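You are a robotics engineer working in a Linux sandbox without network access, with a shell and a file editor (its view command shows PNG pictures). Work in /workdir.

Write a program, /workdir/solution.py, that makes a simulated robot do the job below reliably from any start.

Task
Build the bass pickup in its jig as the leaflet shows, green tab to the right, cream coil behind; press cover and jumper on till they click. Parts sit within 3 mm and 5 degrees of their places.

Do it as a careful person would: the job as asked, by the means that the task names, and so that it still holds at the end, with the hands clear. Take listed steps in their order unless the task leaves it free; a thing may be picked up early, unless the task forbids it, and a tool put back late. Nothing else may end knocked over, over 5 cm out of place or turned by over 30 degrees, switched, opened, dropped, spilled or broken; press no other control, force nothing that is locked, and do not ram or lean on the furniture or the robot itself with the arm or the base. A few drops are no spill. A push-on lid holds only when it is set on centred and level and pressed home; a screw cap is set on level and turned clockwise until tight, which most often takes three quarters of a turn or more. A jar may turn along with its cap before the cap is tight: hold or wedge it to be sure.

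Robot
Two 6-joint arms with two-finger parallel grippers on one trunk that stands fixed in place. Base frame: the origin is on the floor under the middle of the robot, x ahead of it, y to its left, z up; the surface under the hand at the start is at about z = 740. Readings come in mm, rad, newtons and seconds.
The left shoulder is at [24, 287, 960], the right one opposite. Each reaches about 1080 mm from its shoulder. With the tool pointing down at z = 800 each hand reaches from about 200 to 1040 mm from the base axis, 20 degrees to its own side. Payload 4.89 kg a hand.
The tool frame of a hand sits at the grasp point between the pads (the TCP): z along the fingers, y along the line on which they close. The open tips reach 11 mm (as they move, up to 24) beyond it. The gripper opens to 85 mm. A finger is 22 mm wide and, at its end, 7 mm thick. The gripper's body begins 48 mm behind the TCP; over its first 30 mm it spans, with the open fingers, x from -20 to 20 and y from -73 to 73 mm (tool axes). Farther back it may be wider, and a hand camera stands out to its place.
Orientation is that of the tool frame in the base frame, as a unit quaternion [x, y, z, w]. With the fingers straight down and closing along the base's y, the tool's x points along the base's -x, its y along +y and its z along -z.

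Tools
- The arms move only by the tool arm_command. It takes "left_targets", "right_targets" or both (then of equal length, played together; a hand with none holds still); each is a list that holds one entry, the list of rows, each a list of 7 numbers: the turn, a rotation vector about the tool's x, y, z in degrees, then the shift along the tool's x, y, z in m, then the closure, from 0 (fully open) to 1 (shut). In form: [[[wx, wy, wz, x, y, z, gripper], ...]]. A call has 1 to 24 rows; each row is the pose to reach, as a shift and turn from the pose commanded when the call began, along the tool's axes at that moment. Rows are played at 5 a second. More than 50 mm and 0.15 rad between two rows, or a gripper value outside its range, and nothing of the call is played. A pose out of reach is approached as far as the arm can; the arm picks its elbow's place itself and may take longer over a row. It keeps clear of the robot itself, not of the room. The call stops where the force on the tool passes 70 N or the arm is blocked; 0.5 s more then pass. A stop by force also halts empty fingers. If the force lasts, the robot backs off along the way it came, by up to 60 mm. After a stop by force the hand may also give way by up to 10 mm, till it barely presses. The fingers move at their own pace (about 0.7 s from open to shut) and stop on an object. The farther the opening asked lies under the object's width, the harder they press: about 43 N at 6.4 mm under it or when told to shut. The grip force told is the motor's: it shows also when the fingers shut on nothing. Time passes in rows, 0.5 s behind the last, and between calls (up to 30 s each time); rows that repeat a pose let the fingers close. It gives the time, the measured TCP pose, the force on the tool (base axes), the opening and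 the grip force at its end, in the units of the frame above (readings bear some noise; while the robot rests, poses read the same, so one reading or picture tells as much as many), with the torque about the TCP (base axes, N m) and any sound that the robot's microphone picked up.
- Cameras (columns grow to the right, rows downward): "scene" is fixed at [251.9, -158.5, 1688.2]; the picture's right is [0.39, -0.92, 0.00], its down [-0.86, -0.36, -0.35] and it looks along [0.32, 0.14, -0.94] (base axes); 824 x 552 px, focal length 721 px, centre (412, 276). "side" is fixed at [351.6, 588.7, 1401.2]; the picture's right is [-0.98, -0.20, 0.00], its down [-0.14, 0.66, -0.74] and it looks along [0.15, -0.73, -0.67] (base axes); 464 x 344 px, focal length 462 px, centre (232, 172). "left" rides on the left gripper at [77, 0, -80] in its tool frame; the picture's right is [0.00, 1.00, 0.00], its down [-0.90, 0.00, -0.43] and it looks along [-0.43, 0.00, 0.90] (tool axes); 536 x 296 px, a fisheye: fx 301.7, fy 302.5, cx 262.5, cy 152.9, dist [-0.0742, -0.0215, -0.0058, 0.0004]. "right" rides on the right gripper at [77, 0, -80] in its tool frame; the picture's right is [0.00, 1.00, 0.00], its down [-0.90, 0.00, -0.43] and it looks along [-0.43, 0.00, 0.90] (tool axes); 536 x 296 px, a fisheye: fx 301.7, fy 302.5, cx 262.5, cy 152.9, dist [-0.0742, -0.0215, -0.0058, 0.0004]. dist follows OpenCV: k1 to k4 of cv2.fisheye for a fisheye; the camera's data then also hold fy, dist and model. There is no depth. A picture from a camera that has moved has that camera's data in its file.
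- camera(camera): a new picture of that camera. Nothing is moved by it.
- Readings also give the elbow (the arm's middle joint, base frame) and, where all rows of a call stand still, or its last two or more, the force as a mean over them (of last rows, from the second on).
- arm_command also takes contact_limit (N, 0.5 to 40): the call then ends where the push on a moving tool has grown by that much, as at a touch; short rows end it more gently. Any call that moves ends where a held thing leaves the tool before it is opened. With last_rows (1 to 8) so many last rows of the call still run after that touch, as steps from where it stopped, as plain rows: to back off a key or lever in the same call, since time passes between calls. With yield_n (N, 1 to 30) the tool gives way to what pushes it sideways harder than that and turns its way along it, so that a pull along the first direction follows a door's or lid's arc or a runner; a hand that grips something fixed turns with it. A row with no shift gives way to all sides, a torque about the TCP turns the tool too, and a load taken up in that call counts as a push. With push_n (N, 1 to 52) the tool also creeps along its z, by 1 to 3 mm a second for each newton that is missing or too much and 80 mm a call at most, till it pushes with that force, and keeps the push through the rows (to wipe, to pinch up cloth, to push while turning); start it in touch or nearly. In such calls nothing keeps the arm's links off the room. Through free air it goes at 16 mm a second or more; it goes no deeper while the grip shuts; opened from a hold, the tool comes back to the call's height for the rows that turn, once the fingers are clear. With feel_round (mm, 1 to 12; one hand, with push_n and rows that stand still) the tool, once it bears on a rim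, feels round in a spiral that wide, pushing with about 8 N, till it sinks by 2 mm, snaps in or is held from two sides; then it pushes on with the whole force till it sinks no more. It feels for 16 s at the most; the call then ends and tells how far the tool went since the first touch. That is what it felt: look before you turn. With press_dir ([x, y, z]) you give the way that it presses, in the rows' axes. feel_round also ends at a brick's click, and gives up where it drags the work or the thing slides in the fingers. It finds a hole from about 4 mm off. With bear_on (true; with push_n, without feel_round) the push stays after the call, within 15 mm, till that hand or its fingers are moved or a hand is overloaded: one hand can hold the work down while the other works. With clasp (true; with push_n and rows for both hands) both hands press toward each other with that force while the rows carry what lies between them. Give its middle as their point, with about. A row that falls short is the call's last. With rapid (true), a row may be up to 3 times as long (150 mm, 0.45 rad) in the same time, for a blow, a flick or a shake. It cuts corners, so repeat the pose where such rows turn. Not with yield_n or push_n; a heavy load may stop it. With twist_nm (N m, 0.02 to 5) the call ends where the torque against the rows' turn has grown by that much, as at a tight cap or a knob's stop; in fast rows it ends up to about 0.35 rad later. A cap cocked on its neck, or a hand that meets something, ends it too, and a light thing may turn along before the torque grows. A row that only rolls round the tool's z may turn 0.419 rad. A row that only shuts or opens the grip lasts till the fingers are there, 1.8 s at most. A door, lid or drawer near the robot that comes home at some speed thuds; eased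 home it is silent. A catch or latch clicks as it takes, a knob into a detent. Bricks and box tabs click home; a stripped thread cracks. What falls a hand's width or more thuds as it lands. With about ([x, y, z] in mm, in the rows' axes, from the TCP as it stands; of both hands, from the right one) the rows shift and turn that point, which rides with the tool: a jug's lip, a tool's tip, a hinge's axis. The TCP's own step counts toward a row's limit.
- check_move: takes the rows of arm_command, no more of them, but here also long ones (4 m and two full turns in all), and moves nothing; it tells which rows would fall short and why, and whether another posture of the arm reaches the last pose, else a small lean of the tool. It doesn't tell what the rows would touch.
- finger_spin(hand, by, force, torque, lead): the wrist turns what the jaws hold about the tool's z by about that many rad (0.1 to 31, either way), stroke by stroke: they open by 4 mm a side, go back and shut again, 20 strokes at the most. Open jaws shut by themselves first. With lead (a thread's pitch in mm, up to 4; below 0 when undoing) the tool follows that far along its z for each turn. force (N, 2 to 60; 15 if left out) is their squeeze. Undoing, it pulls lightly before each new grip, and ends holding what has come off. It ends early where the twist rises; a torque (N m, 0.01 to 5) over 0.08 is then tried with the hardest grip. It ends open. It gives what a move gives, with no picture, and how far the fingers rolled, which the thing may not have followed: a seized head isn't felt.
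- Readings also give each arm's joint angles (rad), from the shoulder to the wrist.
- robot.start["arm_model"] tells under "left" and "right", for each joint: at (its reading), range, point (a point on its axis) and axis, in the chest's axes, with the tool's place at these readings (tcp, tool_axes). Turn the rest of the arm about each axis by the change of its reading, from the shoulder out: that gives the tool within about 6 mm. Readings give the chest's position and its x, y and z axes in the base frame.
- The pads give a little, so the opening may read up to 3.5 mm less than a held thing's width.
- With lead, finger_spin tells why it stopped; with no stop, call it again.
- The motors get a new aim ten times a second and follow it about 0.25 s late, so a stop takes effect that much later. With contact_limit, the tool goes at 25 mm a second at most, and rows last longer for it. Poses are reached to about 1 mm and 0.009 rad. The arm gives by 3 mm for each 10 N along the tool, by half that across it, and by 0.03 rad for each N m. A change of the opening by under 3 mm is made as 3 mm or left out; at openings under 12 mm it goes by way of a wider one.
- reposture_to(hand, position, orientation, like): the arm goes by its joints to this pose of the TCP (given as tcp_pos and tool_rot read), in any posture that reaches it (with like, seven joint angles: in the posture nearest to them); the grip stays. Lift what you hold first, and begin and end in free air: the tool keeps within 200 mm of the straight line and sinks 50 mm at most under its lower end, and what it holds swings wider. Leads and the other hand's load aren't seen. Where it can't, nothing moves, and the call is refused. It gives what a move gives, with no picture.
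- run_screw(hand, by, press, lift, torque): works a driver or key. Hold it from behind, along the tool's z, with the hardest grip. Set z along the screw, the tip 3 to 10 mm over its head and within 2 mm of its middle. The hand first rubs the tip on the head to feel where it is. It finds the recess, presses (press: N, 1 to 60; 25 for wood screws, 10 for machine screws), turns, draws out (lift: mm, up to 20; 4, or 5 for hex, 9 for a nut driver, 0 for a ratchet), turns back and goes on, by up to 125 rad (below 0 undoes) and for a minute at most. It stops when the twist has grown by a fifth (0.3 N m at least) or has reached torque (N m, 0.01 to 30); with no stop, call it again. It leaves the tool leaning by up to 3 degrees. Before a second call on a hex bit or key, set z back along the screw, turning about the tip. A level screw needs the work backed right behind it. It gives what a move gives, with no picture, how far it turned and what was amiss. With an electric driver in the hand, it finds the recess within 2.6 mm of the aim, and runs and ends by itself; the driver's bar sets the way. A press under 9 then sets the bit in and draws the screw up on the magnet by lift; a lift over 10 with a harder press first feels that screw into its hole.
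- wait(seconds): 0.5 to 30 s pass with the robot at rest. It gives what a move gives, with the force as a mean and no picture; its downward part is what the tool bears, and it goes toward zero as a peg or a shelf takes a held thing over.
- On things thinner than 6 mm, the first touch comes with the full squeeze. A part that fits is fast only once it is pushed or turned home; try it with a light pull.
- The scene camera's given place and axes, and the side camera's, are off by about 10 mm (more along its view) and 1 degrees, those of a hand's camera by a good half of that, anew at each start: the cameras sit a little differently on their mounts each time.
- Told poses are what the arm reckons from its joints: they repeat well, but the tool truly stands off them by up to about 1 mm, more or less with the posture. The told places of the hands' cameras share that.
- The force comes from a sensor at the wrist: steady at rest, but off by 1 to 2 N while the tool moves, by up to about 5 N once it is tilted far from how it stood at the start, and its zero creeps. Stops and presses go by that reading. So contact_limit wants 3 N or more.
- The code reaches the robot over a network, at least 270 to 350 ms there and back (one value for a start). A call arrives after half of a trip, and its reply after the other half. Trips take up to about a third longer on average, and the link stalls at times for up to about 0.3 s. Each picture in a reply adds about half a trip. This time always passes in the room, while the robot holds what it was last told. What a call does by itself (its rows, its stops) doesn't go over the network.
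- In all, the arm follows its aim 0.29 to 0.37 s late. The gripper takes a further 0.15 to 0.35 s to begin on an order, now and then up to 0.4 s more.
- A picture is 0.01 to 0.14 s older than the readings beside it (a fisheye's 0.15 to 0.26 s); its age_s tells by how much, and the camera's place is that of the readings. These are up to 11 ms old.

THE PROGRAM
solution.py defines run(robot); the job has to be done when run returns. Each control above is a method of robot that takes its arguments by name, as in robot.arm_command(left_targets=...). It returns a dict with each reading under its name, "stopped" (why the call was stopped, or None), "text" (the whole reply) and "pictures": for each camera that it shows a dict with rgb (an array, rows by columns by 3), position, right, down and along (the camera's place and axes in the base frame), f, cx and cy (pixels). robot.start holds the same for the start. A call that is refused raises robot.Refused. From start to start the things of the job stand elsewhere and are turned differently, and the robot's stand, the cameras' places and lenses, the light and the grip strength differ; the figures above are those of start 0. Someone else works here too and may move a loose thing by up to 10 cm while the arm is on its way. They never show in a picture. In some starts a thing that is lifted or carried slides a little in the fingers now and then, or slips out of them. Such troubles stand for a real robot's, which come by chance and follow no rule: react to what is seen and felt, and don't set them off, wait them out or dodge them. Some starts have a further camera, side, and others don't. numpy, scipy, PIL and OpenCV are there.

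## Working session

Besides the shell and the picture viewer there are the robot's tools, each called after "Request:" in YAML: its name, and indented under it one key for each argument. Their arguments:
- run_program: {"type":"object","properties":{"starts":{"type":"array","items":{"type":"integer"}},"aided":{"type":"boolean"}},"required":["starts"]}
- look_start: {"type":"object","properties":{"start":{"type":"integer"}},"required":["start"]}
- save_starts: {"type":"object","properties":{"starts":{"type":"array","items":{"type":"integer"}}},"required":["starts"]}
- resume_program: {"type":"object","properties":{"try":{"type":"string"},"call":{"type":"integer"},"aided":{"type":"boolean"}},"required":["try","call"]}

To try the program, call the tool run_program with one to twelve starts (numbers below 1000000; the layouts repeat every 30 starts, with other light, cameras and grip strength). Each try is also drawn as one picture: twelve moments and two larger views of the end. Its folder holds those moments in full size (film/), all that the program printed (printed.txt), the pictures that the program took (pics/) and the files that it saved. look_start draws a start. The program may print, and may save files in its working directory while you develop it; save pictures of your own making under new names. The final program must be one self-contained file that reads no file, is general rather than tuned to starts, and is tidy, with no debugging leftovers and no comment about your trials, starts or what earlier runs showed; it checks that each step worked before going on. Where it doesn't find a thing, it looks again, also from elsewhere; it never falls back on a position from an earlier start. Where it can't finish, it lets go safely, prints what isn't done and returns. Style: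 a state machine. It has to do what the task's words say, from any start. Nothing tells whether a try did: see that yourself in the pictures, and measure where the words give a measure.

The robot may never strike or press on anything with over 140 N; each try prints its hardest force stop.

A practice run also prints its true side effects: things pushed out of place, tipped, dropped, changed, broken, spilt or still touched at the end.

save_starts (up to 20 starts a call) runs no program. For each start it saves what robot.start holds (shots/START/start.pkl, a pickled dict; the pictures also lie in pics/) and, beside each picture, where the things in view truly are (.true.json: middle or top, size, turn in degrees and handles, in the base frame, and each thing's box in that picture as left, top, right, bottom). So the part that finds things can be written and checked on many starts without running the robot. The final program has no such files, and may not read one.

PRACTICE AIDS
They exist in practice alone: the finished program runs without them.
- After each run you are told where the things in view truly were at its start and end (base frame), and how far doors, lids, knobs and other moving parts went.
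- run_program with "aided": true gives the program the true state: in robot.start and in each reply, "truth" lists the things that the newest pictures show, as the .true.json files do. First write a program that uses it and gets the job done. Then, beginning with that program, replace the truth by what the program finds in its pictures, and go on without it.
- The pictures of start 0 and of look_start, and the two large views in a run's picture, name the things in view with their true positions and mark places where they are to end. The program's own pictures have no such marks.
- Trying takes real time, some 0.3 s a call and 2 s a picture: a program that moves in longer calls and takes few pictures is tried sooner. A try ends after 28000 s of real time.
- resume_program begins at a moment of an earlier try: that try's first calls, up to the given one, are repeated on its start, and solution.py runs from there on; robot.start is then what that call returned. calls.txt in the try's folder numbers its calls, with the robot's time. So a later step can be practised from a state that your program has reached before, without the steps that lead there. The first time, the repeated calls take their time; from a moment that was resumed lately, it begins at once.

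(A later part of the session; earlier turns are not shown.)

Request:
run_program:
  starts: [1060,1061,1062,1063,1064,1065,1066,1067,1068,1069,1070,1071]

```text
start 1060: the program ran to its end; ended at 763 s after 381 calls; force stops 0; side effects: none; picture: runs/056_start1060/film.png
truly, at the start (base frame, mm): brass base plate middle [670.0, 283.0, 758.0], turned -93.0 degrees; bar magnet middle [619.0, 195.0, 753.0], turned -91.0 degrees; cream wound coil middle [765.0, -113.0, 746.0], turned -85.0 degrees; black wound coil middle [677.0, -172.0, 746.0], turned -91.0 degrees; steel pole piece middle [568.0, -91.0, 751.0], turned -94.0 degrees; steel pole piece middle [632.0, -132.0, 751.0], turned 49.0 degrees; steel pole piece middle [634.0, -7.0, 751.0], turned 163.0 degrees; steel pole piece middle [769.0, -8.0, 751.0], turned -43.0 degrees; steel pole piece middle [586.0, 24.0, 751.0], turned -23.0 degrees; steel pole piece middle [465.0, 59.0, 751.0], turned 58.0 degrees; steel pole piece middle [590.0, -11.0, 751.0], turned -34.0 degrees; steel pole piece middle [678.0, -245.0, 751.0], turned 28.0 degrees; black pickup cover middle [753.0, 166.0, 750.0], turned 92.0 degrees; red jumper middle [768.0, 86.0, 746.0], turned -5.0 degrees; tuner plate middle [611.0, -338.0, 746.0], turned -94.0 degrees; tuner plate middle [723.0, -342.0, 746.0], turned -85.0 degrees
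truly, at the end (base frame, mm): brass base plate middle [685.0, 0.0, 766.0], turned -90.0 degrees; bar magnet middle [685.0, 10.0, 759.0], turned -89.0 degrees; cream wound coil middle [696.0, 10.0, 768.0], turned 90.0 degrees; black wound coil middle [674.0, 10.0, 768.0], turned -90.0 degrees; steel pole piece middle [675.0, 0.0, 768.0], turned -117.0 degrees; steel pole piece middle [674.0, 38.0, 768.0], turned 30.0 degrees; steel pole piece middle [696.0, -18.0, 768.0], turned 130.0 degrees; steel pole piece middle [696.0, 38.0, 768.0], turned -60.0 degrees; steel pole piece middle [696.0, 0.0, 768.0], turned -2.0 degrees; steel pole piece middle [695.0, 19.0, 768.0], turned 90.0 degrees; steel pole piece middle [674.0, -18.0, 768.0], turned -58.0 degrees; steel pole piece middle [675.0, 19.0, 768.0], turned 30.0 degrees; black pickup cover middle [685.0, 10.0, 767.0], turned 90.0 degrees; red jumper middle [685.0, -50.0, 765.0], turned 89.0 degrees; amber oil bottle middle [351.0, 367.0, 779.0], turned -90.0 degrees; walnut care case middle [497.0, 524.0, 764.0], turned -90.0 degrees
The pickup is built.

start 1061: the program ran to its end; ended at 935 s after 443 calls; force stops 0; side effects: none; picture: runs/056_start1061/film.png
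truly, at the start (base frame, mm): brass base plate middle [547.0, -122.0, 752.0], turned 121.0 degrees; bar magnet middle [566.0, 144.0, 753.0], turned -90.0 degrees; cream wound coil middle [681.0, -271.0, 746.0], turned -74.0 degrees; black wound coil middle [594.0, -262.0, 746.0], turned -106.0 degrees; steel pole piece middle [419.0, -61.0, 751.0], turned -55.0 degrees; steel pole piece middle [629.0, 85.0, 745.0], turned -179.0 degrees; steel pole piece middle [716.0, 97.0, 751.0], turned 131.0 degrees; steel pole piece middle [707.0, -153.0, 751.0], turned 138.0 degrees; steel pole piece middle [438.0, -315.0, 751.0], turned -80.0 degrees; steel pole piece middle [684.0, 86.0, 751.0], turned -138.0 degrees; steel pole piece middle [643.0, -184.0, 751.0], turned 157.0 degrees; steel pole piece middle [515.0, -312.0, 751.0], turned -139.0 degrees; black pickup cover middle [724.0, 236.0, 750.0], turned 1.0 degrees; red jumper middle [537.0, 18.0, 746.0], turned 162.0 degrees; black paste jar middle [611.0, 323.0, 761.0], turned -90.0 degrees; tuner plate middle [673.0, -391.0, 746.0], turned -85.0 degrees
truly, at the end (base frame, mm): brass base plate middle [635.0, -50.0, 766.0], turned -90.0 degrees; bar magnet middle [636.0, -40.0, 759.0], turned -90.0 degrees; cream wound coil middle [647.0, -40.0, 768.0], turned -90.0 degrees; black wound coil middle [625.0, -40.0, 768.0], turned -90.0 degrees; steel pole piece middle [625.0, -31.0, 768.0], turned -90.0 degrees; steel pole piece middle [647.0, -68.0, 768.0], turned -150.0 degrees; steel pole piece middle [647.0, -50.0, 768.0], turned 152.0 degrees; steel pole piece middle [625.0, -50.0, 768.0], turned 119.0 degrees; steel pole piece middle [625.0, -12.0, 768.0], turned 91.0 degrees; steel pole piece middle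 [646.0, -31.0, 768.0], turned -118.0 degrees; steel pole piece middle [625.0, -69.0, 768.0], turned 149.0 degrees; steel pole piece middle [647.0, -12.0, 768.0], turned -142.0 degrees; black pickup cover middle [635.0, -40.0, 767.0], turned -90.0 degrees; red jumper middle [635.0, -100.0, 765.0], turned 89.0 degrees; walnut care case middle [447.0, 474.0, 764.0], turned -90.0 degrees; brass bush middle [461.0, -520.0, 757.0], turned -90.0 degrees
Setback: the black coil is not between the fingers
The pickup is built.

start 1062: the program ran to its end; ended at 795 s after 386 calls; force stops 0; side effects: none; picture: runs/056_start1062/film.png
truly, at the start (base frame, mm): brass base plate middle [557.0, 188.0, 763.0], turned -90.0 degrees; bar magnet middle [491.0, 196.0, 753.0], turned -90.0 degrees; cream wound coil middle [640.0, -179.0, 746.0], turned -90.0 degrees; black wound coil middle [553.0, -166.0, 746.0], turned -82.0 degrees; steel pole piece middle [422.0, -263.0, 751.0], turned -36.0 degrees; steel pole piece middle [398.0, 208.0, 751.0], turned 69.0 degrees; steel pole piece middle [470.0, -164.0, 751.0], turned -10.0 degrees; steel pole piece middle [508.0, 13.0, 751.0], turned 131.0 degrees; steel pole piece middle [601.0, -200.0, 751.0], turned -149.0 degrees; steel pole piece middle [608.0, -93.0, 751.0], turned 80.0 degrees; steel pole piece middle [466.0, 51.0, 751.0], turned -103.0 degrees; steel pole piece middle [678.0, -239.0, 751.0], turned -59.0 degrees; black pickup cover middle [486.0, -72.0, 750.0], turned -95.0 degrees; red jumper middle [490.0, -232.0, 746.0], turned -151.0 degrees; tuner plate middle [623.0, -341.0, 746.0], turned -85.0 degrees; tuner plate middle [623.0, -430.0, 746.0], turned -92.0 degrees
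truly, at the end (base frame, mm): brass base plate middle [585.0, 0.0, 766.0], turned -90.0 degrees; bar magnet middle [585.0, 9.0, 759.0], turned -89.0 degrees; cream wound coil middle [596.0, 10.0, 768.0], turned -90.0 degrees; black wound coil middle [574.0, 10.0, 768.0], turned -90.0 degrees; steel pole piece middle [574.0, 38.0, 768.0], turned -28.0 degrees; steel pole piece middle [596.0, 19.0, 768.0], turned 92.0 degrees; steel pole piece middle [574.0, 19.0, 768.0], turned 147.0 degrees; steel pole piece middle [596.0, 0.0, 768.0], turned 152.0 degrees; steel pole piece middle [574.0, 0.0, 768.0], turned -162.0 degrees; steel pole piece middle [574.0, -19.0, 768.0], turned 58.0 degrees; steel pole piece middle [596.0, -19.0, 768.0], turned 111.0 degrees; steel pole piece middle [596.0, 38.0, 768.0], turned -61.0 degrees; black pickup cover middle [585.0, 10.0, 767.0], turned -89.0 degrees; red jumper middle [585.0, -50.0, 765.0], turned -90.0 degrees; brass bush middle [411.0, -520.0, 757.0], turned -90.0 degrees; brass bush middle [411.0, -470.0, 757.0], turned -90.0 degrees
The pickup is built.

start 1063: the program ran to its end; ended at 836 s after 411 calls; force stops 0; side effects: none; picture: runs/056_start1063/film.png
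truly, at the start (base frame, mm): brass base plate middle [503.0, -10.0, 761.0], turned 2.0 degrees; bar magnet middle [541.0, 246.0, 753.0], turned -90.0 degrees; cream wound coil middle [711.0, -66.0, 746.0], turned 78.0 degrees; black wound coil middle [551.0, -115.0, 746.0], turned -93.0 degrees; steel pole piece middle [417.0, 85.0, 751.0], turned 108.0 degrees; steel pole piece middle [535.0, 124.0, 751.0], turned -151.0 degrees; steel pole piece middle [423.0, -166.0, 751.0], turned -19.0 degrees; steel pole piece middle [577.0, 164.0, 751.0], turned 142.0 degrees; steel pole piece middle [538.0, 56.0, 751.0], turned 164.0 degrees; steel pole piece middle [589.0, -191.0, 751.0], turned 41.0 degrees; steel pole piece middle [608.0, -50.0, 751.0], turned 112.0 degrees; steel pole piece middle [544.0, 166.0, 751.0], turned 42.0 degrees; black pickup cover middle [686.0, 212.0, 750.0], turned -94.0 degrees; red jumper middle [776.0, -179.0, 746.0], turned -93.0 degrees; tuner plate middle [561.0, -382.0, 746.0], turned -87.0 degrees; tuner plate middle [673.0, -380.0, 746.0], turned -92.0 degrees
truly, at the end (base frame, mm): brass base plate middle [635.0, 50.0, 766.0], turned -90.0 degrees; bar magnet middle [636.0, 60.0, 759.0], turned -90.0 degrees; cream wound coil middle [646.0, 60.0, 768.0], turned 90.0 degrees; black wound coil middle [624.0, 60.0, 768.0], turned -90.0 degrees; steel pole piece middle [646.0, 32.0, 768.0], turned 145.0 degrees; steel pole piece middle [646.0, 70.0, 768.0], turned -137.0 degrees; steel pole piece middle [624.0, 88.0, 768.0], turned -27.0 degrees; steel pole piece middle [646.0, 51.0, 768.0], turned 145.0 degrees; steel pole piece middle [646.0, 89.0, 768.0], turned 9.0 degrees; steel pole piece middle [624.0, 69.0, 768.0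], turned -148.0 degrees; steel pole piece middle [624.0, 50.0, 768.0], turned 88.0 degrees; steel pole piece middle [624.0, 31.0, 768.0], turned 92.0 degrees; black pickup cover middle [635.0, 60.0, 767.0], turned -90.0 degrees; red jumper middle [635.0, 0.0, 765.0], turned 90.0 degrees; brass slide middle [437.0, 417.0, 769.0], turned -90.0 degrees; amber oil bottle middle [301.0, 417.0, 779.0], turned -90.0 degrees
The pickup is built.

start 1064: the program ran to its end; ended at 766 s after 385 calls; force stops 0; side effects: none; picture: runs/056_start1064/film.png
truly, at the start (base frame, mm): brass base plate middle [557.0, 188.0, 763.0], turned -90.0 degrees; bar magnet middle [489.0, 196.0, 753.0], turned -92.0 degrees; cream wound coil middle [625.0, -160.0, 746.0], turned -98.0 degrees; black wound coil middle [515.0, -176.0, 746.0], turned -124.0 degrees; steel pole piece middle [501.0, -82.0, 751.0], turned -167.0 degrees; steel pole piece middle [485.0, 53.0, 751.0], turned 104.0 degrees; steel pole piece middle [373.0, -36.0, 751.0], turned 15.0 degrees; steel pole piece middle [473.0, -96.0, 751.0], turned 66.0 degrees; steel pole piece middle [398.0, 269.0, 751.0], turned -22.0 degrees; steel pole piece middle [707.0, -225.0, 751.0], turned -168.0 degrees; steel pole piece middle [371.0, 184.0, 751.0], turned 45.0 degrees; steel pole piece middle [509.0, -40.0, 751.0], turned -81.0 degrees; black pickup cover middle [647.0, 177.0, 750.0], turned 76.0 degrees; red jumper middle [579.0, -154.0, 746.0], turned 64.0 degrees; tuner plate middle [623.0, -341.0, 746.0], turned -85.0 degrees; tuner plate middle [623.0, -430.0, 746.0], turned -92.0 degrees
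truly, at the end (base frame, mm): brass base plate middle [585.0, 0.0, 766.0], turned -90.0 degrees; bar magnet middle [586.0, 10.0, 759.0], turned -90.0 degrees; cream wound coil middle [596.0, 10.0, 768.0], turned 90.0 degrees; black wound coil middle [575.0, 10.0, 768.0], turned -90.0 degrees; steel pole piece middle [575.0, 0.0, 768.0], turned 158.0 degrees; steel pole piece middle [596.0, -19.0, 768.0], turned 133.0 degrees; steel pole piece middle [575.0, 39.0, 768.0], turned -16.0 degrees; steel pole piece middle [575.0, 19.0, 768.0], turned 94.0 degrees; steel pole piece middle [596.0, 19.0, 768.0], turned 152.0 degrees; steel pole piece middle [596.0, 38.0, 768.0], turned -142.0 degrees; steel pole piece middle [596.0, 0.0, 768.0], turned 60.0 degrees; steel pole piece middle [575.0, -19.0, 768.0], turned -122.0 degrees; black pickup cover middle [585.0, 10.0, 767.0], turned 90.0 degrees; red jumper middle [585.0, -50.0, 765.0], turned 90.0 degrees; brass bush middle [411.0, -520.0, 757.0], turned -90.0 degrees; brass bush middle [411.0, -470.0, 757.0], turned -90.0 degrees
The pickup is built.

start 1065: the program ran to its end; ended at 754 s after 377 calls; force stops 0; side effects: none; picture: runs/056_start1065/film.png
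truly, at the start (base frame, mm): brass base plate middle [557.0, 188.0, 763.0], turned -90.0 degrees; bar magnet middle [481.0, 196.0, 753.0], turned -88.0 degrees; cream wound coil middle [646.0, -157.0, 746.0], turned -76.0 degrees; black wound coil middle [542.0, -193.0, 746.0], turned 58.0 degrees; steel pole piece middle [478.0, 97.0, 751.0], turned -154.0 degrees; steel pole piece middle [464.0, -60.0, 751.0], turned 156.0 degrees; steel pole piece middle [449.0, 56.0, 751.0], turned -17.0 degrees; steel pole piece middle [602.0, 279.0, 751.0], turned -19.0 degrees; steel pole piece middle [640.0, -48.0, 751.0], turned -156.0 degrees; steel pole piece middle [382.0, 60.0, 751.0], turned -87.0 degrees; steel pole piece middle [475.0, -268.0, 751.0], turned -71.0 degrees; steel pole piece middle [490.0, -109.0, 751.0], turned -172.0 degrees; black pickup cover middle [634.0, 187.0, 750.0], turned -102.0 degrees; red jumper middle [481.0, -168.0, 746.0], turned 39.0 degrees; pickup leaflet middle [789.0, -7.0, 873.0], turned -91.0 degrees; black paste jar middle [561.0, 373.0, 761.0], turned -90.0 degrees
truly, at the end (base frame, mm): brass base plate middle [585.0, 0.0, 766.0], turned -90.0 degrees; bar magnet middle [585.0, 10.0, 759.0], turned -90.0 degrees; cream wound coil middle [596.0, 11.0, 768.0], turned -90.0 degrees; black wound coil middle [575.0, 11.0, 768.0], turned 90.0 degrees; steel pole piece middle [596.0, 20.0, 768.0], turned -116.0 degrees; steel pole piece middle [574.0, 39.0, 768.0], turned 118.0 degrees; steel pole piece middle [596.0, 39.0, 768.0], turned 8.0 degrees; steel pole piece middle [596.0, 1.0, 768.0], turned -30.0 degrees; steel pole piece middle [596.0, -18.0, 768.0], turned 175.0 degrees; steel pole piece middle [575.0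, -18.0, 768.0], turned -61.0 degrees; steel pole piece middle [574.0, 20.0, 768.0], turned -62.0 degrees; steel pole piece middle [575.0, 1.0, 768.0], turned 4.0 degrees; black pickup cover middle [585.0, 10.0, 767.0], turned -90.0 degrees; red jumper middle [585.0, -50.0, 765.0], turned -90.0 degrees; brass bush middle [411.0, -520.0, 757.0], turned -90.0 degrees; brass bush middle [411.0, -470.0, 757.0], turned -90.0 degrees
The pickup is built.

start 1066: the program ran to its end; ended at 737 s after 377 calls; force stops 0; side effects: none; picture: runs/056_start1066/film.png
truly, at the start (base frame, mm): brass base plate middle [557.0, 188.0, 763.0], turned -90.0 degrees; bar magnet middle [491.0, 196.0, 753.0], turned -90.0 degrees; cream wound coil middle [641.0, -132.0, 746.0], turned 114.0 degrees; black wound coil middle [576.0, -184.0, 746.0], turned -99.0 degrees; steel pole piece middle [378.0, 26.0, 751.0], turned -70.0 degrees; steel pole piece middle [505.0, -137.0, 751.0], turned -5.0 degrees; steel pole piece middle [649.0, 84.0, 751.0], turned -142.0 degrees; steel pole piece middle [540.0, -81.0, 751.0], turned -172.0 degrees; steel pole piece middle [450.0, -205.0, 751.0], turned -6.0 degrees; steel pole piece middle [392.0, 201.0, 751.0], turned -164.0 degrees; steel pole piece middle [494.0, 124.0, 751.0], turned -5.0 degrees; steel pole piece middle [509.0, -262.0, 751.0], turned -52.0 degrees; black pickup cover middle [644.0, 181.0, 750.0], turned 88.0 degrees; red jumper middle [626.0, -245.0, 746.0], turned 21.0 degrees; blue wax stick middle [507.0, 367.0, 771.0], turned -90.0 degrees; white polish bottle middle [449.0, 373.0, 788.0], turned -90.0 degrees
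truly, at the end (base frame, mm): brass base plate middle [585.0, 0.0, 766.0], turned -90.0 degrees; bar magnet middle [585.0, 10.0, 759.0], turned -90.0 degrees; cream wound coil middle [596.0, 10.0, 768.0], turned 90.0 degrees; black wound coil middle [574.0, 10.0, 768.0], turned -90.0 degrees; steel pole piece middle [596.0, 19.0, 768.0], turned -28.0 degrees; steel pole piece middle [574.0, 0.0, 768.0], turned -31.0 degrees; steel pole piece middle [596.0, -19.0, 768.0], turned -62.0 degrees; steel pole piece middle [574.0, 19.0, 768.0], turned -149.0 degrees; steel pole piece middle [574.0, -19.0, 768.0], turned 147.0 degrees; steel pole piece middle [596.0, 38.0, 768.0], turned -150.0 degrees; steel pole piece middle [596.0, 0.0, 768.0], turned 0.0 degrees; steel pole piece middle [574.0, 38.0, 768.0], turned -65.0 degrees; black pickup cover middle [585.0, 10.0, 767.0], turned 90.0 degrees; red jumper middle [585.0, -50.0, 765.0], turned -90.0 degrees; brass bush middle [411.0, -520.0, 757.0], turned -90.0 degrees; brass bush middle [411.0, -470.0, 757.0], turned -90.0 degrees
The pickup is built.

start 1067: the program ran to its end; ended at 855 s after 417 calls; force stops 0; side effects: none; picture: runs/056_start1067/film.png
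truly, at the start (base frame, mm): brass base plate middle [620.0, 175.0, 759.0], turned 146.0 degrees; bar magnet middle [492.0, 200.0, 753.0], turned -88.0 degrees; cream wound coil middle [643.0, -174.0, 746.0], turned -101.0 degrees; black wound coil middle [498.0, -190.0, 746.0], turned -147.0 degrees; steel pole piece middle [467.0, -106.0, 751.0], turned -171.0 degrees; steel pole piece middle [468.0, 83.0, 751.0], turned 145.0 degrees; steel pole piece middle [370.0, 38.0, 751.0], turned -149.0 degrees; steel pole piece middle [510.0, -5.0, 751.0], turned 89.0 degrees; steel pole piece middle [385.0, 209.0, 751.0], turned -173.0 degrees; steel pole piece middle [483.0, -55.0, 751.0], turned -131.0 degrees; steel pole piece middle [475.0, 55.0, 751.0], turned 141.0 degrees; steel pole piece middle [662.0, -39.0, 751.0], turned -10.0 degrees; black pickup cover middle [717.0, 283.0, 750.0], turned 176.0 degrees; red jumper middle [510.0, -259.0, 746.0], turned 50.0 degrees; black paste jar middle [561.0, 373.0, 761.0], turned -90.0 degrees; tuner plate middle [623.0, -342.0, 746.0], turned -85.0 degrees
truly, at the end (base frame, mm): brass base plate middle [585.0, 0.0, 766.0], turned -90.0 degrees; bar magnet middle [585.0, 9.0, 759.0], turned 90.0 degrees; cream wound coil middle [596.0, 10.0, 768.0], turned -90.0 degrees; black wound coil middle [574.0, 9.0, 768.0], turned -90.0 degrees; steel pole piece middle [575.0, -19.0, 768.0], turned 3.0 degrees; steel pole piece middle [596.0, 0.0, 768.0], turned 152.0 degrees; steel pole piece middle [595.0, 38.0, 768.0], turned -120.0 degrees; steel pole piece middle [575.0, 19.0, 768.0], turned 60.0 degrees; steel pole piece middle [596.0, 19.0, 768.0], turned 33.0 degrees; steel pole piece middle [575.0, 0.0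, 768.0], turned -154.0 degrees; steel pole piece middle [596.0, -19.0, 768.0], turned -180.0 degrees; steel pole piece middle [574.0, 38.0, 768.0], turned -32.0 degrees; black pickup cover middle [585.0, 10.0, 767.0], turned 90.0 degrees; red jumper middle [585.0, -50.0, 765.0], turned -90.0 degrees; brass bush middle [411.0, -520.0, 757.0], turned -90.0 degrees; brass bush middle [411.0, -470.0, 757.0], turned -90.0 degrees
Setback: the left hand did not get where it was sent (stopped in row 5 (left hand): the held thing left the tool; the commanded pose is now the measured one)
The pickup is built.

start 1068: the program ran to its end; ended at 1000 s after 463 calls; force stops 0; side effects: none; picture: runs/056_start1068/film.png
truly, at the start (base frame, mm): brass base plate middle [591.0, 311.0, 763.0], turned 92.0 degrees; bar magnet middle [537.0, 300.0, 753.0], turned -91.0 degrees; cream wound coil middle [687.0, -90.0, 746.0], turned -86.0 degrees; black wound coil middle [601.0, -92.0, 746.0], turned -112.0 degrees; steel pole piece middle [549.0, 2.0, 751.0], turned 173.0 degrees; steel pole piece middle [451.0, 26.0, 751.0], turned 37.0 degrees; steel pole piece middle [426.0, 348.0, 751.0], turned -158.0 degrees; steel pole piece middle [619.0, -24.0, 751.0], turned -170.0 degrees; steel pole piece middle [562.0, 44.0, 751.0], turned 148.0 degrees; steel pole piece middle [514.0, 110.0, 751.0], turned 31.0 degrees; steel pole piece middle [425.0, 201.0, 751.0], turned 100.0 degrees; steel pole piece middle [514.0, 185.0, 751.0], turned -177.0 degrees; black pickup cover middle [690.0, 306.0, 750.0], turned -91.0 degrees; red jumper middle [558.0, 150.0, 746.0], turned -155.0 degrees; white polish bottle middle [499.0, 473.0, 788.0], turned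 -90.0 degrees; blue wax stick middle [557.0, 467.0, 771.0], turned -90.0 degrees
truly, at the end (base frame, mm): brass base plate middle [635.0, 100.0, 766.0], turned -90.0 degrees; bar magnet middle [635.0, 110.0, 759.0], turned -90.0 degrees; cream wound coil middle [646.0, 110.0, 768.0], turned 90.0 degrees; black wound coil middle [625.0, 111.0, 768.0], turned -90.0 degrees; steel pole piece middle [625.0, 101.0, 768.0], turned -150.0 degrees; steel pole piece middle [625.0, 82.0, 768.0], turned 59.0 degrees; steel pole piece middle [625.0, 120.0, 768.0], turned 0.0 degrees; steel pole piece middle [625.0, 139.0, 768.0], turned 149.0 degrees; steel pole piece middle [646.0, 139.0, 768.0], turned 0.0 degrees; steel pole piece middle [646.0, 101.0, 768.0], turned 49.0 degrees; steel pole piece middle [646.0, 120.0, 768.0], turned 122.0 degrees; steel pole piece middle [646.0, 82.0, 768.0], turned -156.0 degrees; black pickup cover middle [635.0, 110.0, 767.0], turned -90.0 degrees; red jumper middle [635.0, 50.0, 765.0], turned -90.0 degrees; brass slide middle [437.0, 467.0, 769.0], turned -90.0 degrees; amber oil bottle middle [301.0, 467.0, 779.0], turned -90.0 degrees
Setback: the jumper is not at its place
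The pickup is built.

start 1069: the program ran to its end; ended at 855 s after 409 calls; force stops 0; side effects: none; picture: runs/056_start1069/film.png
truly, at the start (base frame, mm): brass base plate middle [403.0, -16.0, 763.0], turned 131.0 degrees; bar magnet middle [532.0, 249.0, 753.0], turned -88.0 degrees; cream wound coil middle [655.0, -83.0, 746.0], turned -105.0 degrees; black wound coil middle [593.0, -89.0, 746.0], turned -92.0 degrees; steel pole piece middle [516.0, 132.0, 745.0], turned 97.0 degrees; steel pole piece middle [450.0, -170.0, 751.0], turned -25.0 degrees; steel pole piece middle [523.0, -111.0, 751.0], turned -69.0 degrees; steel pole piece middle [374.0, 267.0, 751.0], turned -165.0 degrees; steel pole piece middle [533.0, 105.0, 751.0], turned -31.0 degrees; steel pole piece middle [528.0, 51.0, 751.0], turned -150.0 degrees; steel pole piece middle [518.0, 177.0, 751.0], turned 77.0 degrees; steel pole piece middle [421.0, -203.0, 751.0], turned 82.0 degrees; black pickup cover middle [636.0, 211.0, 750.0], turned -90.0 degrees; red jumper middle [497.0, -53.0, 746.0], turned -66.0 degrees; blue wax stick middle [507.0, 417.0, 771.0], turned -90.0 degrees; black paste jar middle [561.0, 423.0, 761.0], turned -90.0 degrees
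truly, at the end (base frame, mm): brass base plate middle [585.0, 50.0, 766.0], turned -90.0 degrees; bar magnet middle [585.0, 60.0, 759.0], turned -90.0 degrees; cream wound coil middle [596.0, 61.0, 768.0], turned -90.0 degrees; black wound coil middle [574.0, 61.0, 768.0], turned -90.0 degrees; steel pole piece middle [596.0, 51.0, 768.0], turned -180.0 degrees; steel pole piece middle [574.0, 70.0, 768.0], turned 153.0 degrees; steel pole piece middle [574.0, 51.0, 768.0], turned 88.0 degrees; steel pole piece middle [596.0, 89.0, 768.0], turned -163.0 degrees; steel pole piece middle [596.0, 32.0, 768.0], turned -24.0 degrees; steel pole piece middle [575.0, 32.0, 768.0], turned -59.0 degrees; steel pole piece middle [596.0, 70.0, 768.0], turned 90.0 degrees; steel pole piece middle [574.0, 89.0, 768.0], turned 58.0 degrees; black pickup cover middle [585.0, 60.0, 767.0], turned -90.0 degrees; red jumper middle [585.0, 0.0, 765.0], turned 90.0 degrees; white polish bottle middle [449.0, 423.0, 788.0], turned -90.0 degrees; brass slide middle [387.0, 417.0, 769.0], turned -90.0 degrees
The pickup is built.

start 1070: the program ran to its end; ended at 885 s after 436 calls; force stops 0; side effects: none; picture: runs/056_start1070/film.png
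truly, at the start (base frame, mm): brass base plate middle [491.0, 8.0, 752.0], turned 66.0 degrees; bar magnet middle [531.0, 244.0, 753.0], turned -86.0 degrees; cream wound coil middle [534.0, -145.0, 746.0], turned -94.0 degrees; black wound coil middle [594.0, -121.0, 746.0], turned -73.0 degrees; steel pole piece middle [427.0, 290.0, 751.0], turned -165.0 degrees; steel pole piece middle [492.0, 112.0, 751.0], turned 167.0 degrees; steel pole piece middle [550.0, 166.0, 751.0], turned -10.0 degrees; steel pole piece middle [522.0, 168.0, 751.0], turned -60.0 degrees; steel pole piece middle [377.0, -54.0, 751.0], turned -166.0 degrees; steel pole piece middle [454.0, 279.0, 751.0], turned -92.0 degrees; steel pole piece middle [670.0, -33.0, 751.0], turned -176.0 degrees; steel pole piece middle [732.0, -176.0, 751.0], turned -161.0 degrees; black pickup cover middle [648.0, 266.0, 750.0], turned -99.0 degrees; red jumper middle [654.0, 36.0, 746.0], turned 100.0 degrees; blue wax stick middle [507.0, 417.0, 771.0], turned -90.0 degrees; white polish bottle middle [449.0, 423.0, 788.0], turned -90.0 degrees
truly, at the end (base frame, mm): brass base plate middle [585.0, 50.0, 766.0], turned -90.0 degrees; bar magnet middle [585.0, 60.0, 759.0], turned -90.0 degrees; cream wound coil middle [596.0, 59.0, 768.0], turned -90.0 degrees; black wound coil middle [574.0, 60.0, 768.0], turned -90.0 degrees; steel pole piece middle [574.0, 51.0, 768.0], turned 166.0 degrees; steel pole piece middle [596.0, 50.0, 768.0], turned 179.0 degrees; steel pole piece middle [574.0, 32.0, 768.0], turned -121.0 degrees; steel pole piece middle [596.0, 88.0, 768.0], turned -45.0 degrees; steel pole piece middle [574.0, 89.0, 768.0], turned 162.0 degrees; steel pole piece middle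 [596.0, 69.0, 768.0], turned -90.0 degrees; steel pole piece middle [574.0, 69.0, 768.0], turned 176.0 degrees; steel pole piece middle [596.0, 31.0, 768.0], turned 175.0 degrees; black pickup cover middle [585.0, 60.0, 767.0], turned -90.0 degrees; red jumper middle [585.0, 0.0, 765.0], turned 90.0 degrees; white polish bottle middle [449.0, 423.0, 788.0], turned -90.0 degrees; brass slide middle [387.0, 417.0, 769.0], turned -90.0 degrees
Setback: the right hand did not get where it was sent (stopped in row 10 (right hand): the held thing left the tool; the commanded pose is now the measured one)
The pickup is built.

start 1071: the program ran to its end; ended at 802 s after 410 calls; force stops 0; side effects: none; picture: runs/056_start1071/film.png
truly, at the start (base frame, mm): brass base plate middle [557.0, 188.0, 763.0], turned -90.0 degrees; bar magnet middle [491.0, 196.0, 753.0], turned -90.0 degrees; cream wound coil middle [633.0, -177.0, 746.0], turned -98.0 degrees; black wound coil middle [547.0, -195.0, 746.0], turned -85.0 degrees; steel pole piece middle [508.0, 76.0, 751.0], turned 6.0 degrees; steel pole piece middle [373.0, -199.0, 751.0], turned 103.0 degrees; steel pole piece middle [420.0, -263.0, 751.0], turned 98.0 degrees; steel pole piece middle [590.0, -110.0, 751.0], turned 106.0 degrees; steel pole piece middle [468.0, -12.0, 751.0], turned 8.0 degrees; steel pole piece middle [359.0, -32.0, 751.0], turned -95.0 degrees; steel pole piece middle [638.0, 122.0, 751.0], turned -25.0 degrees; steel pole piece middle [595.0, -198.0, 751.0], turned -127.0 degrees; black pickup cover middle [422.0, 247.0, 750.0], turned 1.0 degrees; red jumper middle [384.0, -241.0, 746.0], turned -158.0 degrees; tuner plate middle [511.0, -338.0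, 746.0], turned -94.0 degrees; tuner plate middle [623.0, -342.0, 746.0], turned -85.0 degrees
truly, at the end (base frame, mm): brass base plate middle [585.0, 0.0, 766.0], turned -90.0 degrees; bar magnet middle [585.0, 10.0, 759.0], turned -90.0 degrees; cream wound coil middle [596.0, 10.0, 768.0], turned -90.0 degrees; black wound coil middle [574.0, 9.0, 768.0], turned -90.0 degrees; steel pole piece middle [596.0, 0.0, 768.0], turned 24.0 degrees; steel pole piece middle [574.0, 38.0, 768.0], turned -90.0 degrees; steel pole piece middle [574.0, 19.0, 768.0], turned 88.0 degrees; steel pole piece middle [596.0, 19.0, 768.0], turned 90.0 degrees; steel pole piece middle [596.0, 38.0, 768.0], turned -33.0 degrees; steel pole piece middle [574.0, 0.0, 768.0], turned -116.0 degrees; steel pole piece middle [596.0, -19.0, 768.0], turned -178.0 degrees; steel pole piece middle [575.0, -19.0, 768.0], turned -152.0 degrees; black pickup cover middle [585.0, 10.0, 767.0], turned -90.0 degrees; red jumper middle [585.0, -50.0, 765.0], turned 90.0 degrees; brass bush middle [411.0, -520.0, 757.0], turned -90.0 degrees; brass bush middle [411.0, -470.0, 757.0], turned -90.0 degrees
The pickup is built.
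```

```bash
cd /workdir && cmp solution.py final_d.py && cmp solution.py runs/056_start1071/solution.py && echo "tested file in place" && for d in runs/056_*; do echo "$d: $(tail -n 1 $d/printed.txt) ($(grep -c Setback $d/printed.txt) setbacks)"; done; grep -n "^import\|^from" solution.py
```

```text
tested file in place
runs/056_start1060: The pickup is built. (0 setbacks)
runs/056_start1061: The pickup is built. (1 setbacks)
runs/056_start1062: The pickup is built. (0 setbacks)
runs/056_start1063: The pickup is built. (0 setbacks)
runs/056_start1064: The pickup is built. (0 setbacks)
runs/056_start1065: The pickup is built. (0 setbacks)
runs/056_start1066: The pickup is built. (0 setbacks)
runs/056_start1067: The pickup is built. (1 setbacks)
runs/056_start1068: The pickup is built. (1 setbacks)
runs/056_start1069: The pickup is built. (0 setbacks)
runs/056_start1070: The pickup is built. (1 setbacks)
runs/056_start1071: The pickup is built. (0 setbacks)
10:import contextlib
11:import copy
12:import itertools
13:import re
14:from dataclasses import dataclass
16:import cv2
17:import numpy as np
18:from scipy.optimize import least_squares
19:from scipy.spatial import ConvexHull
20:from scipy.spatial.transform import Rotation
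```

View /workdir/runs/056_start1070/film.png

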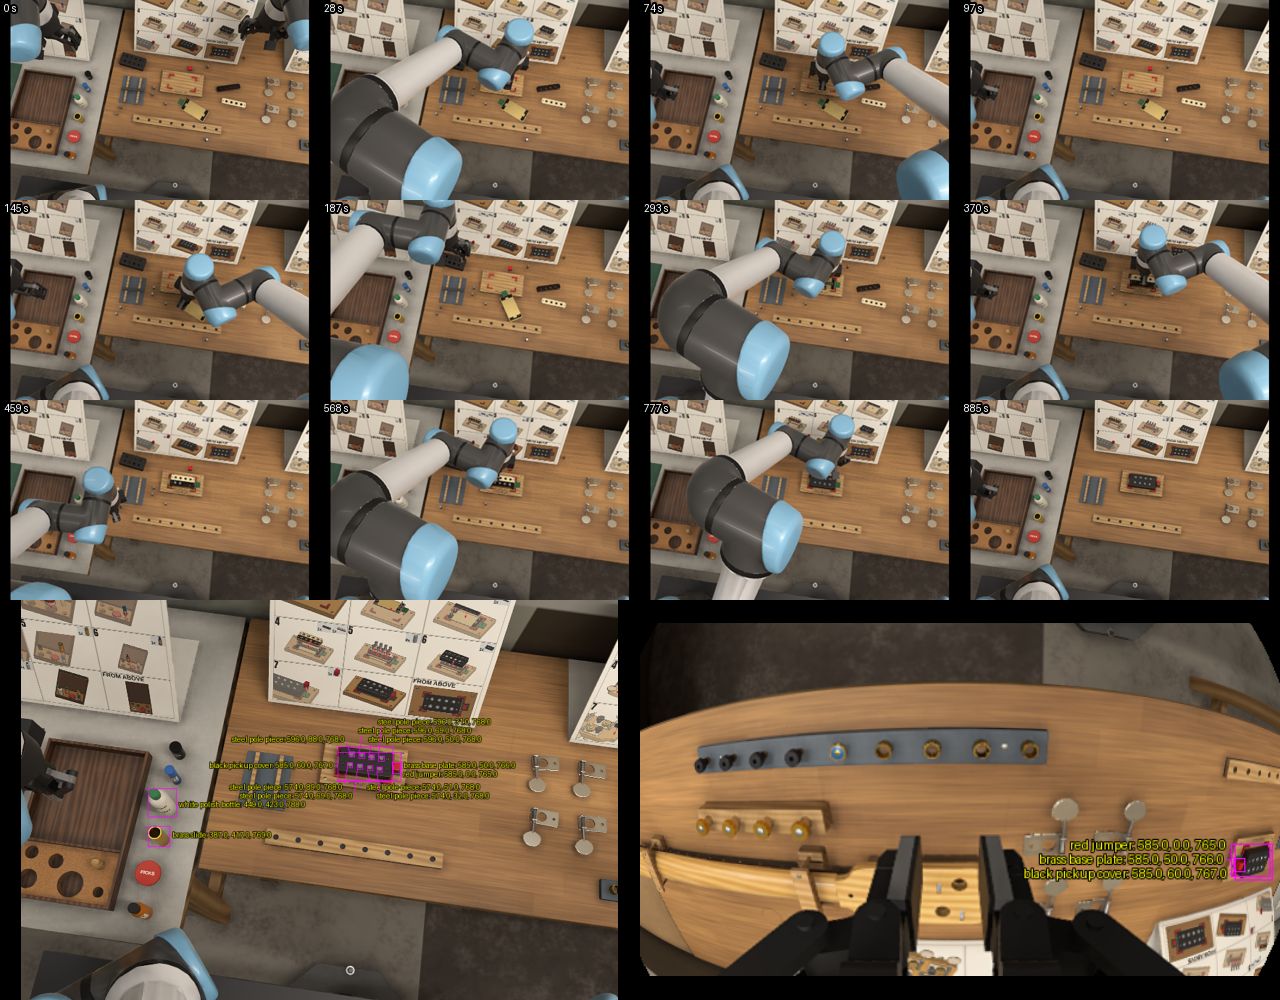

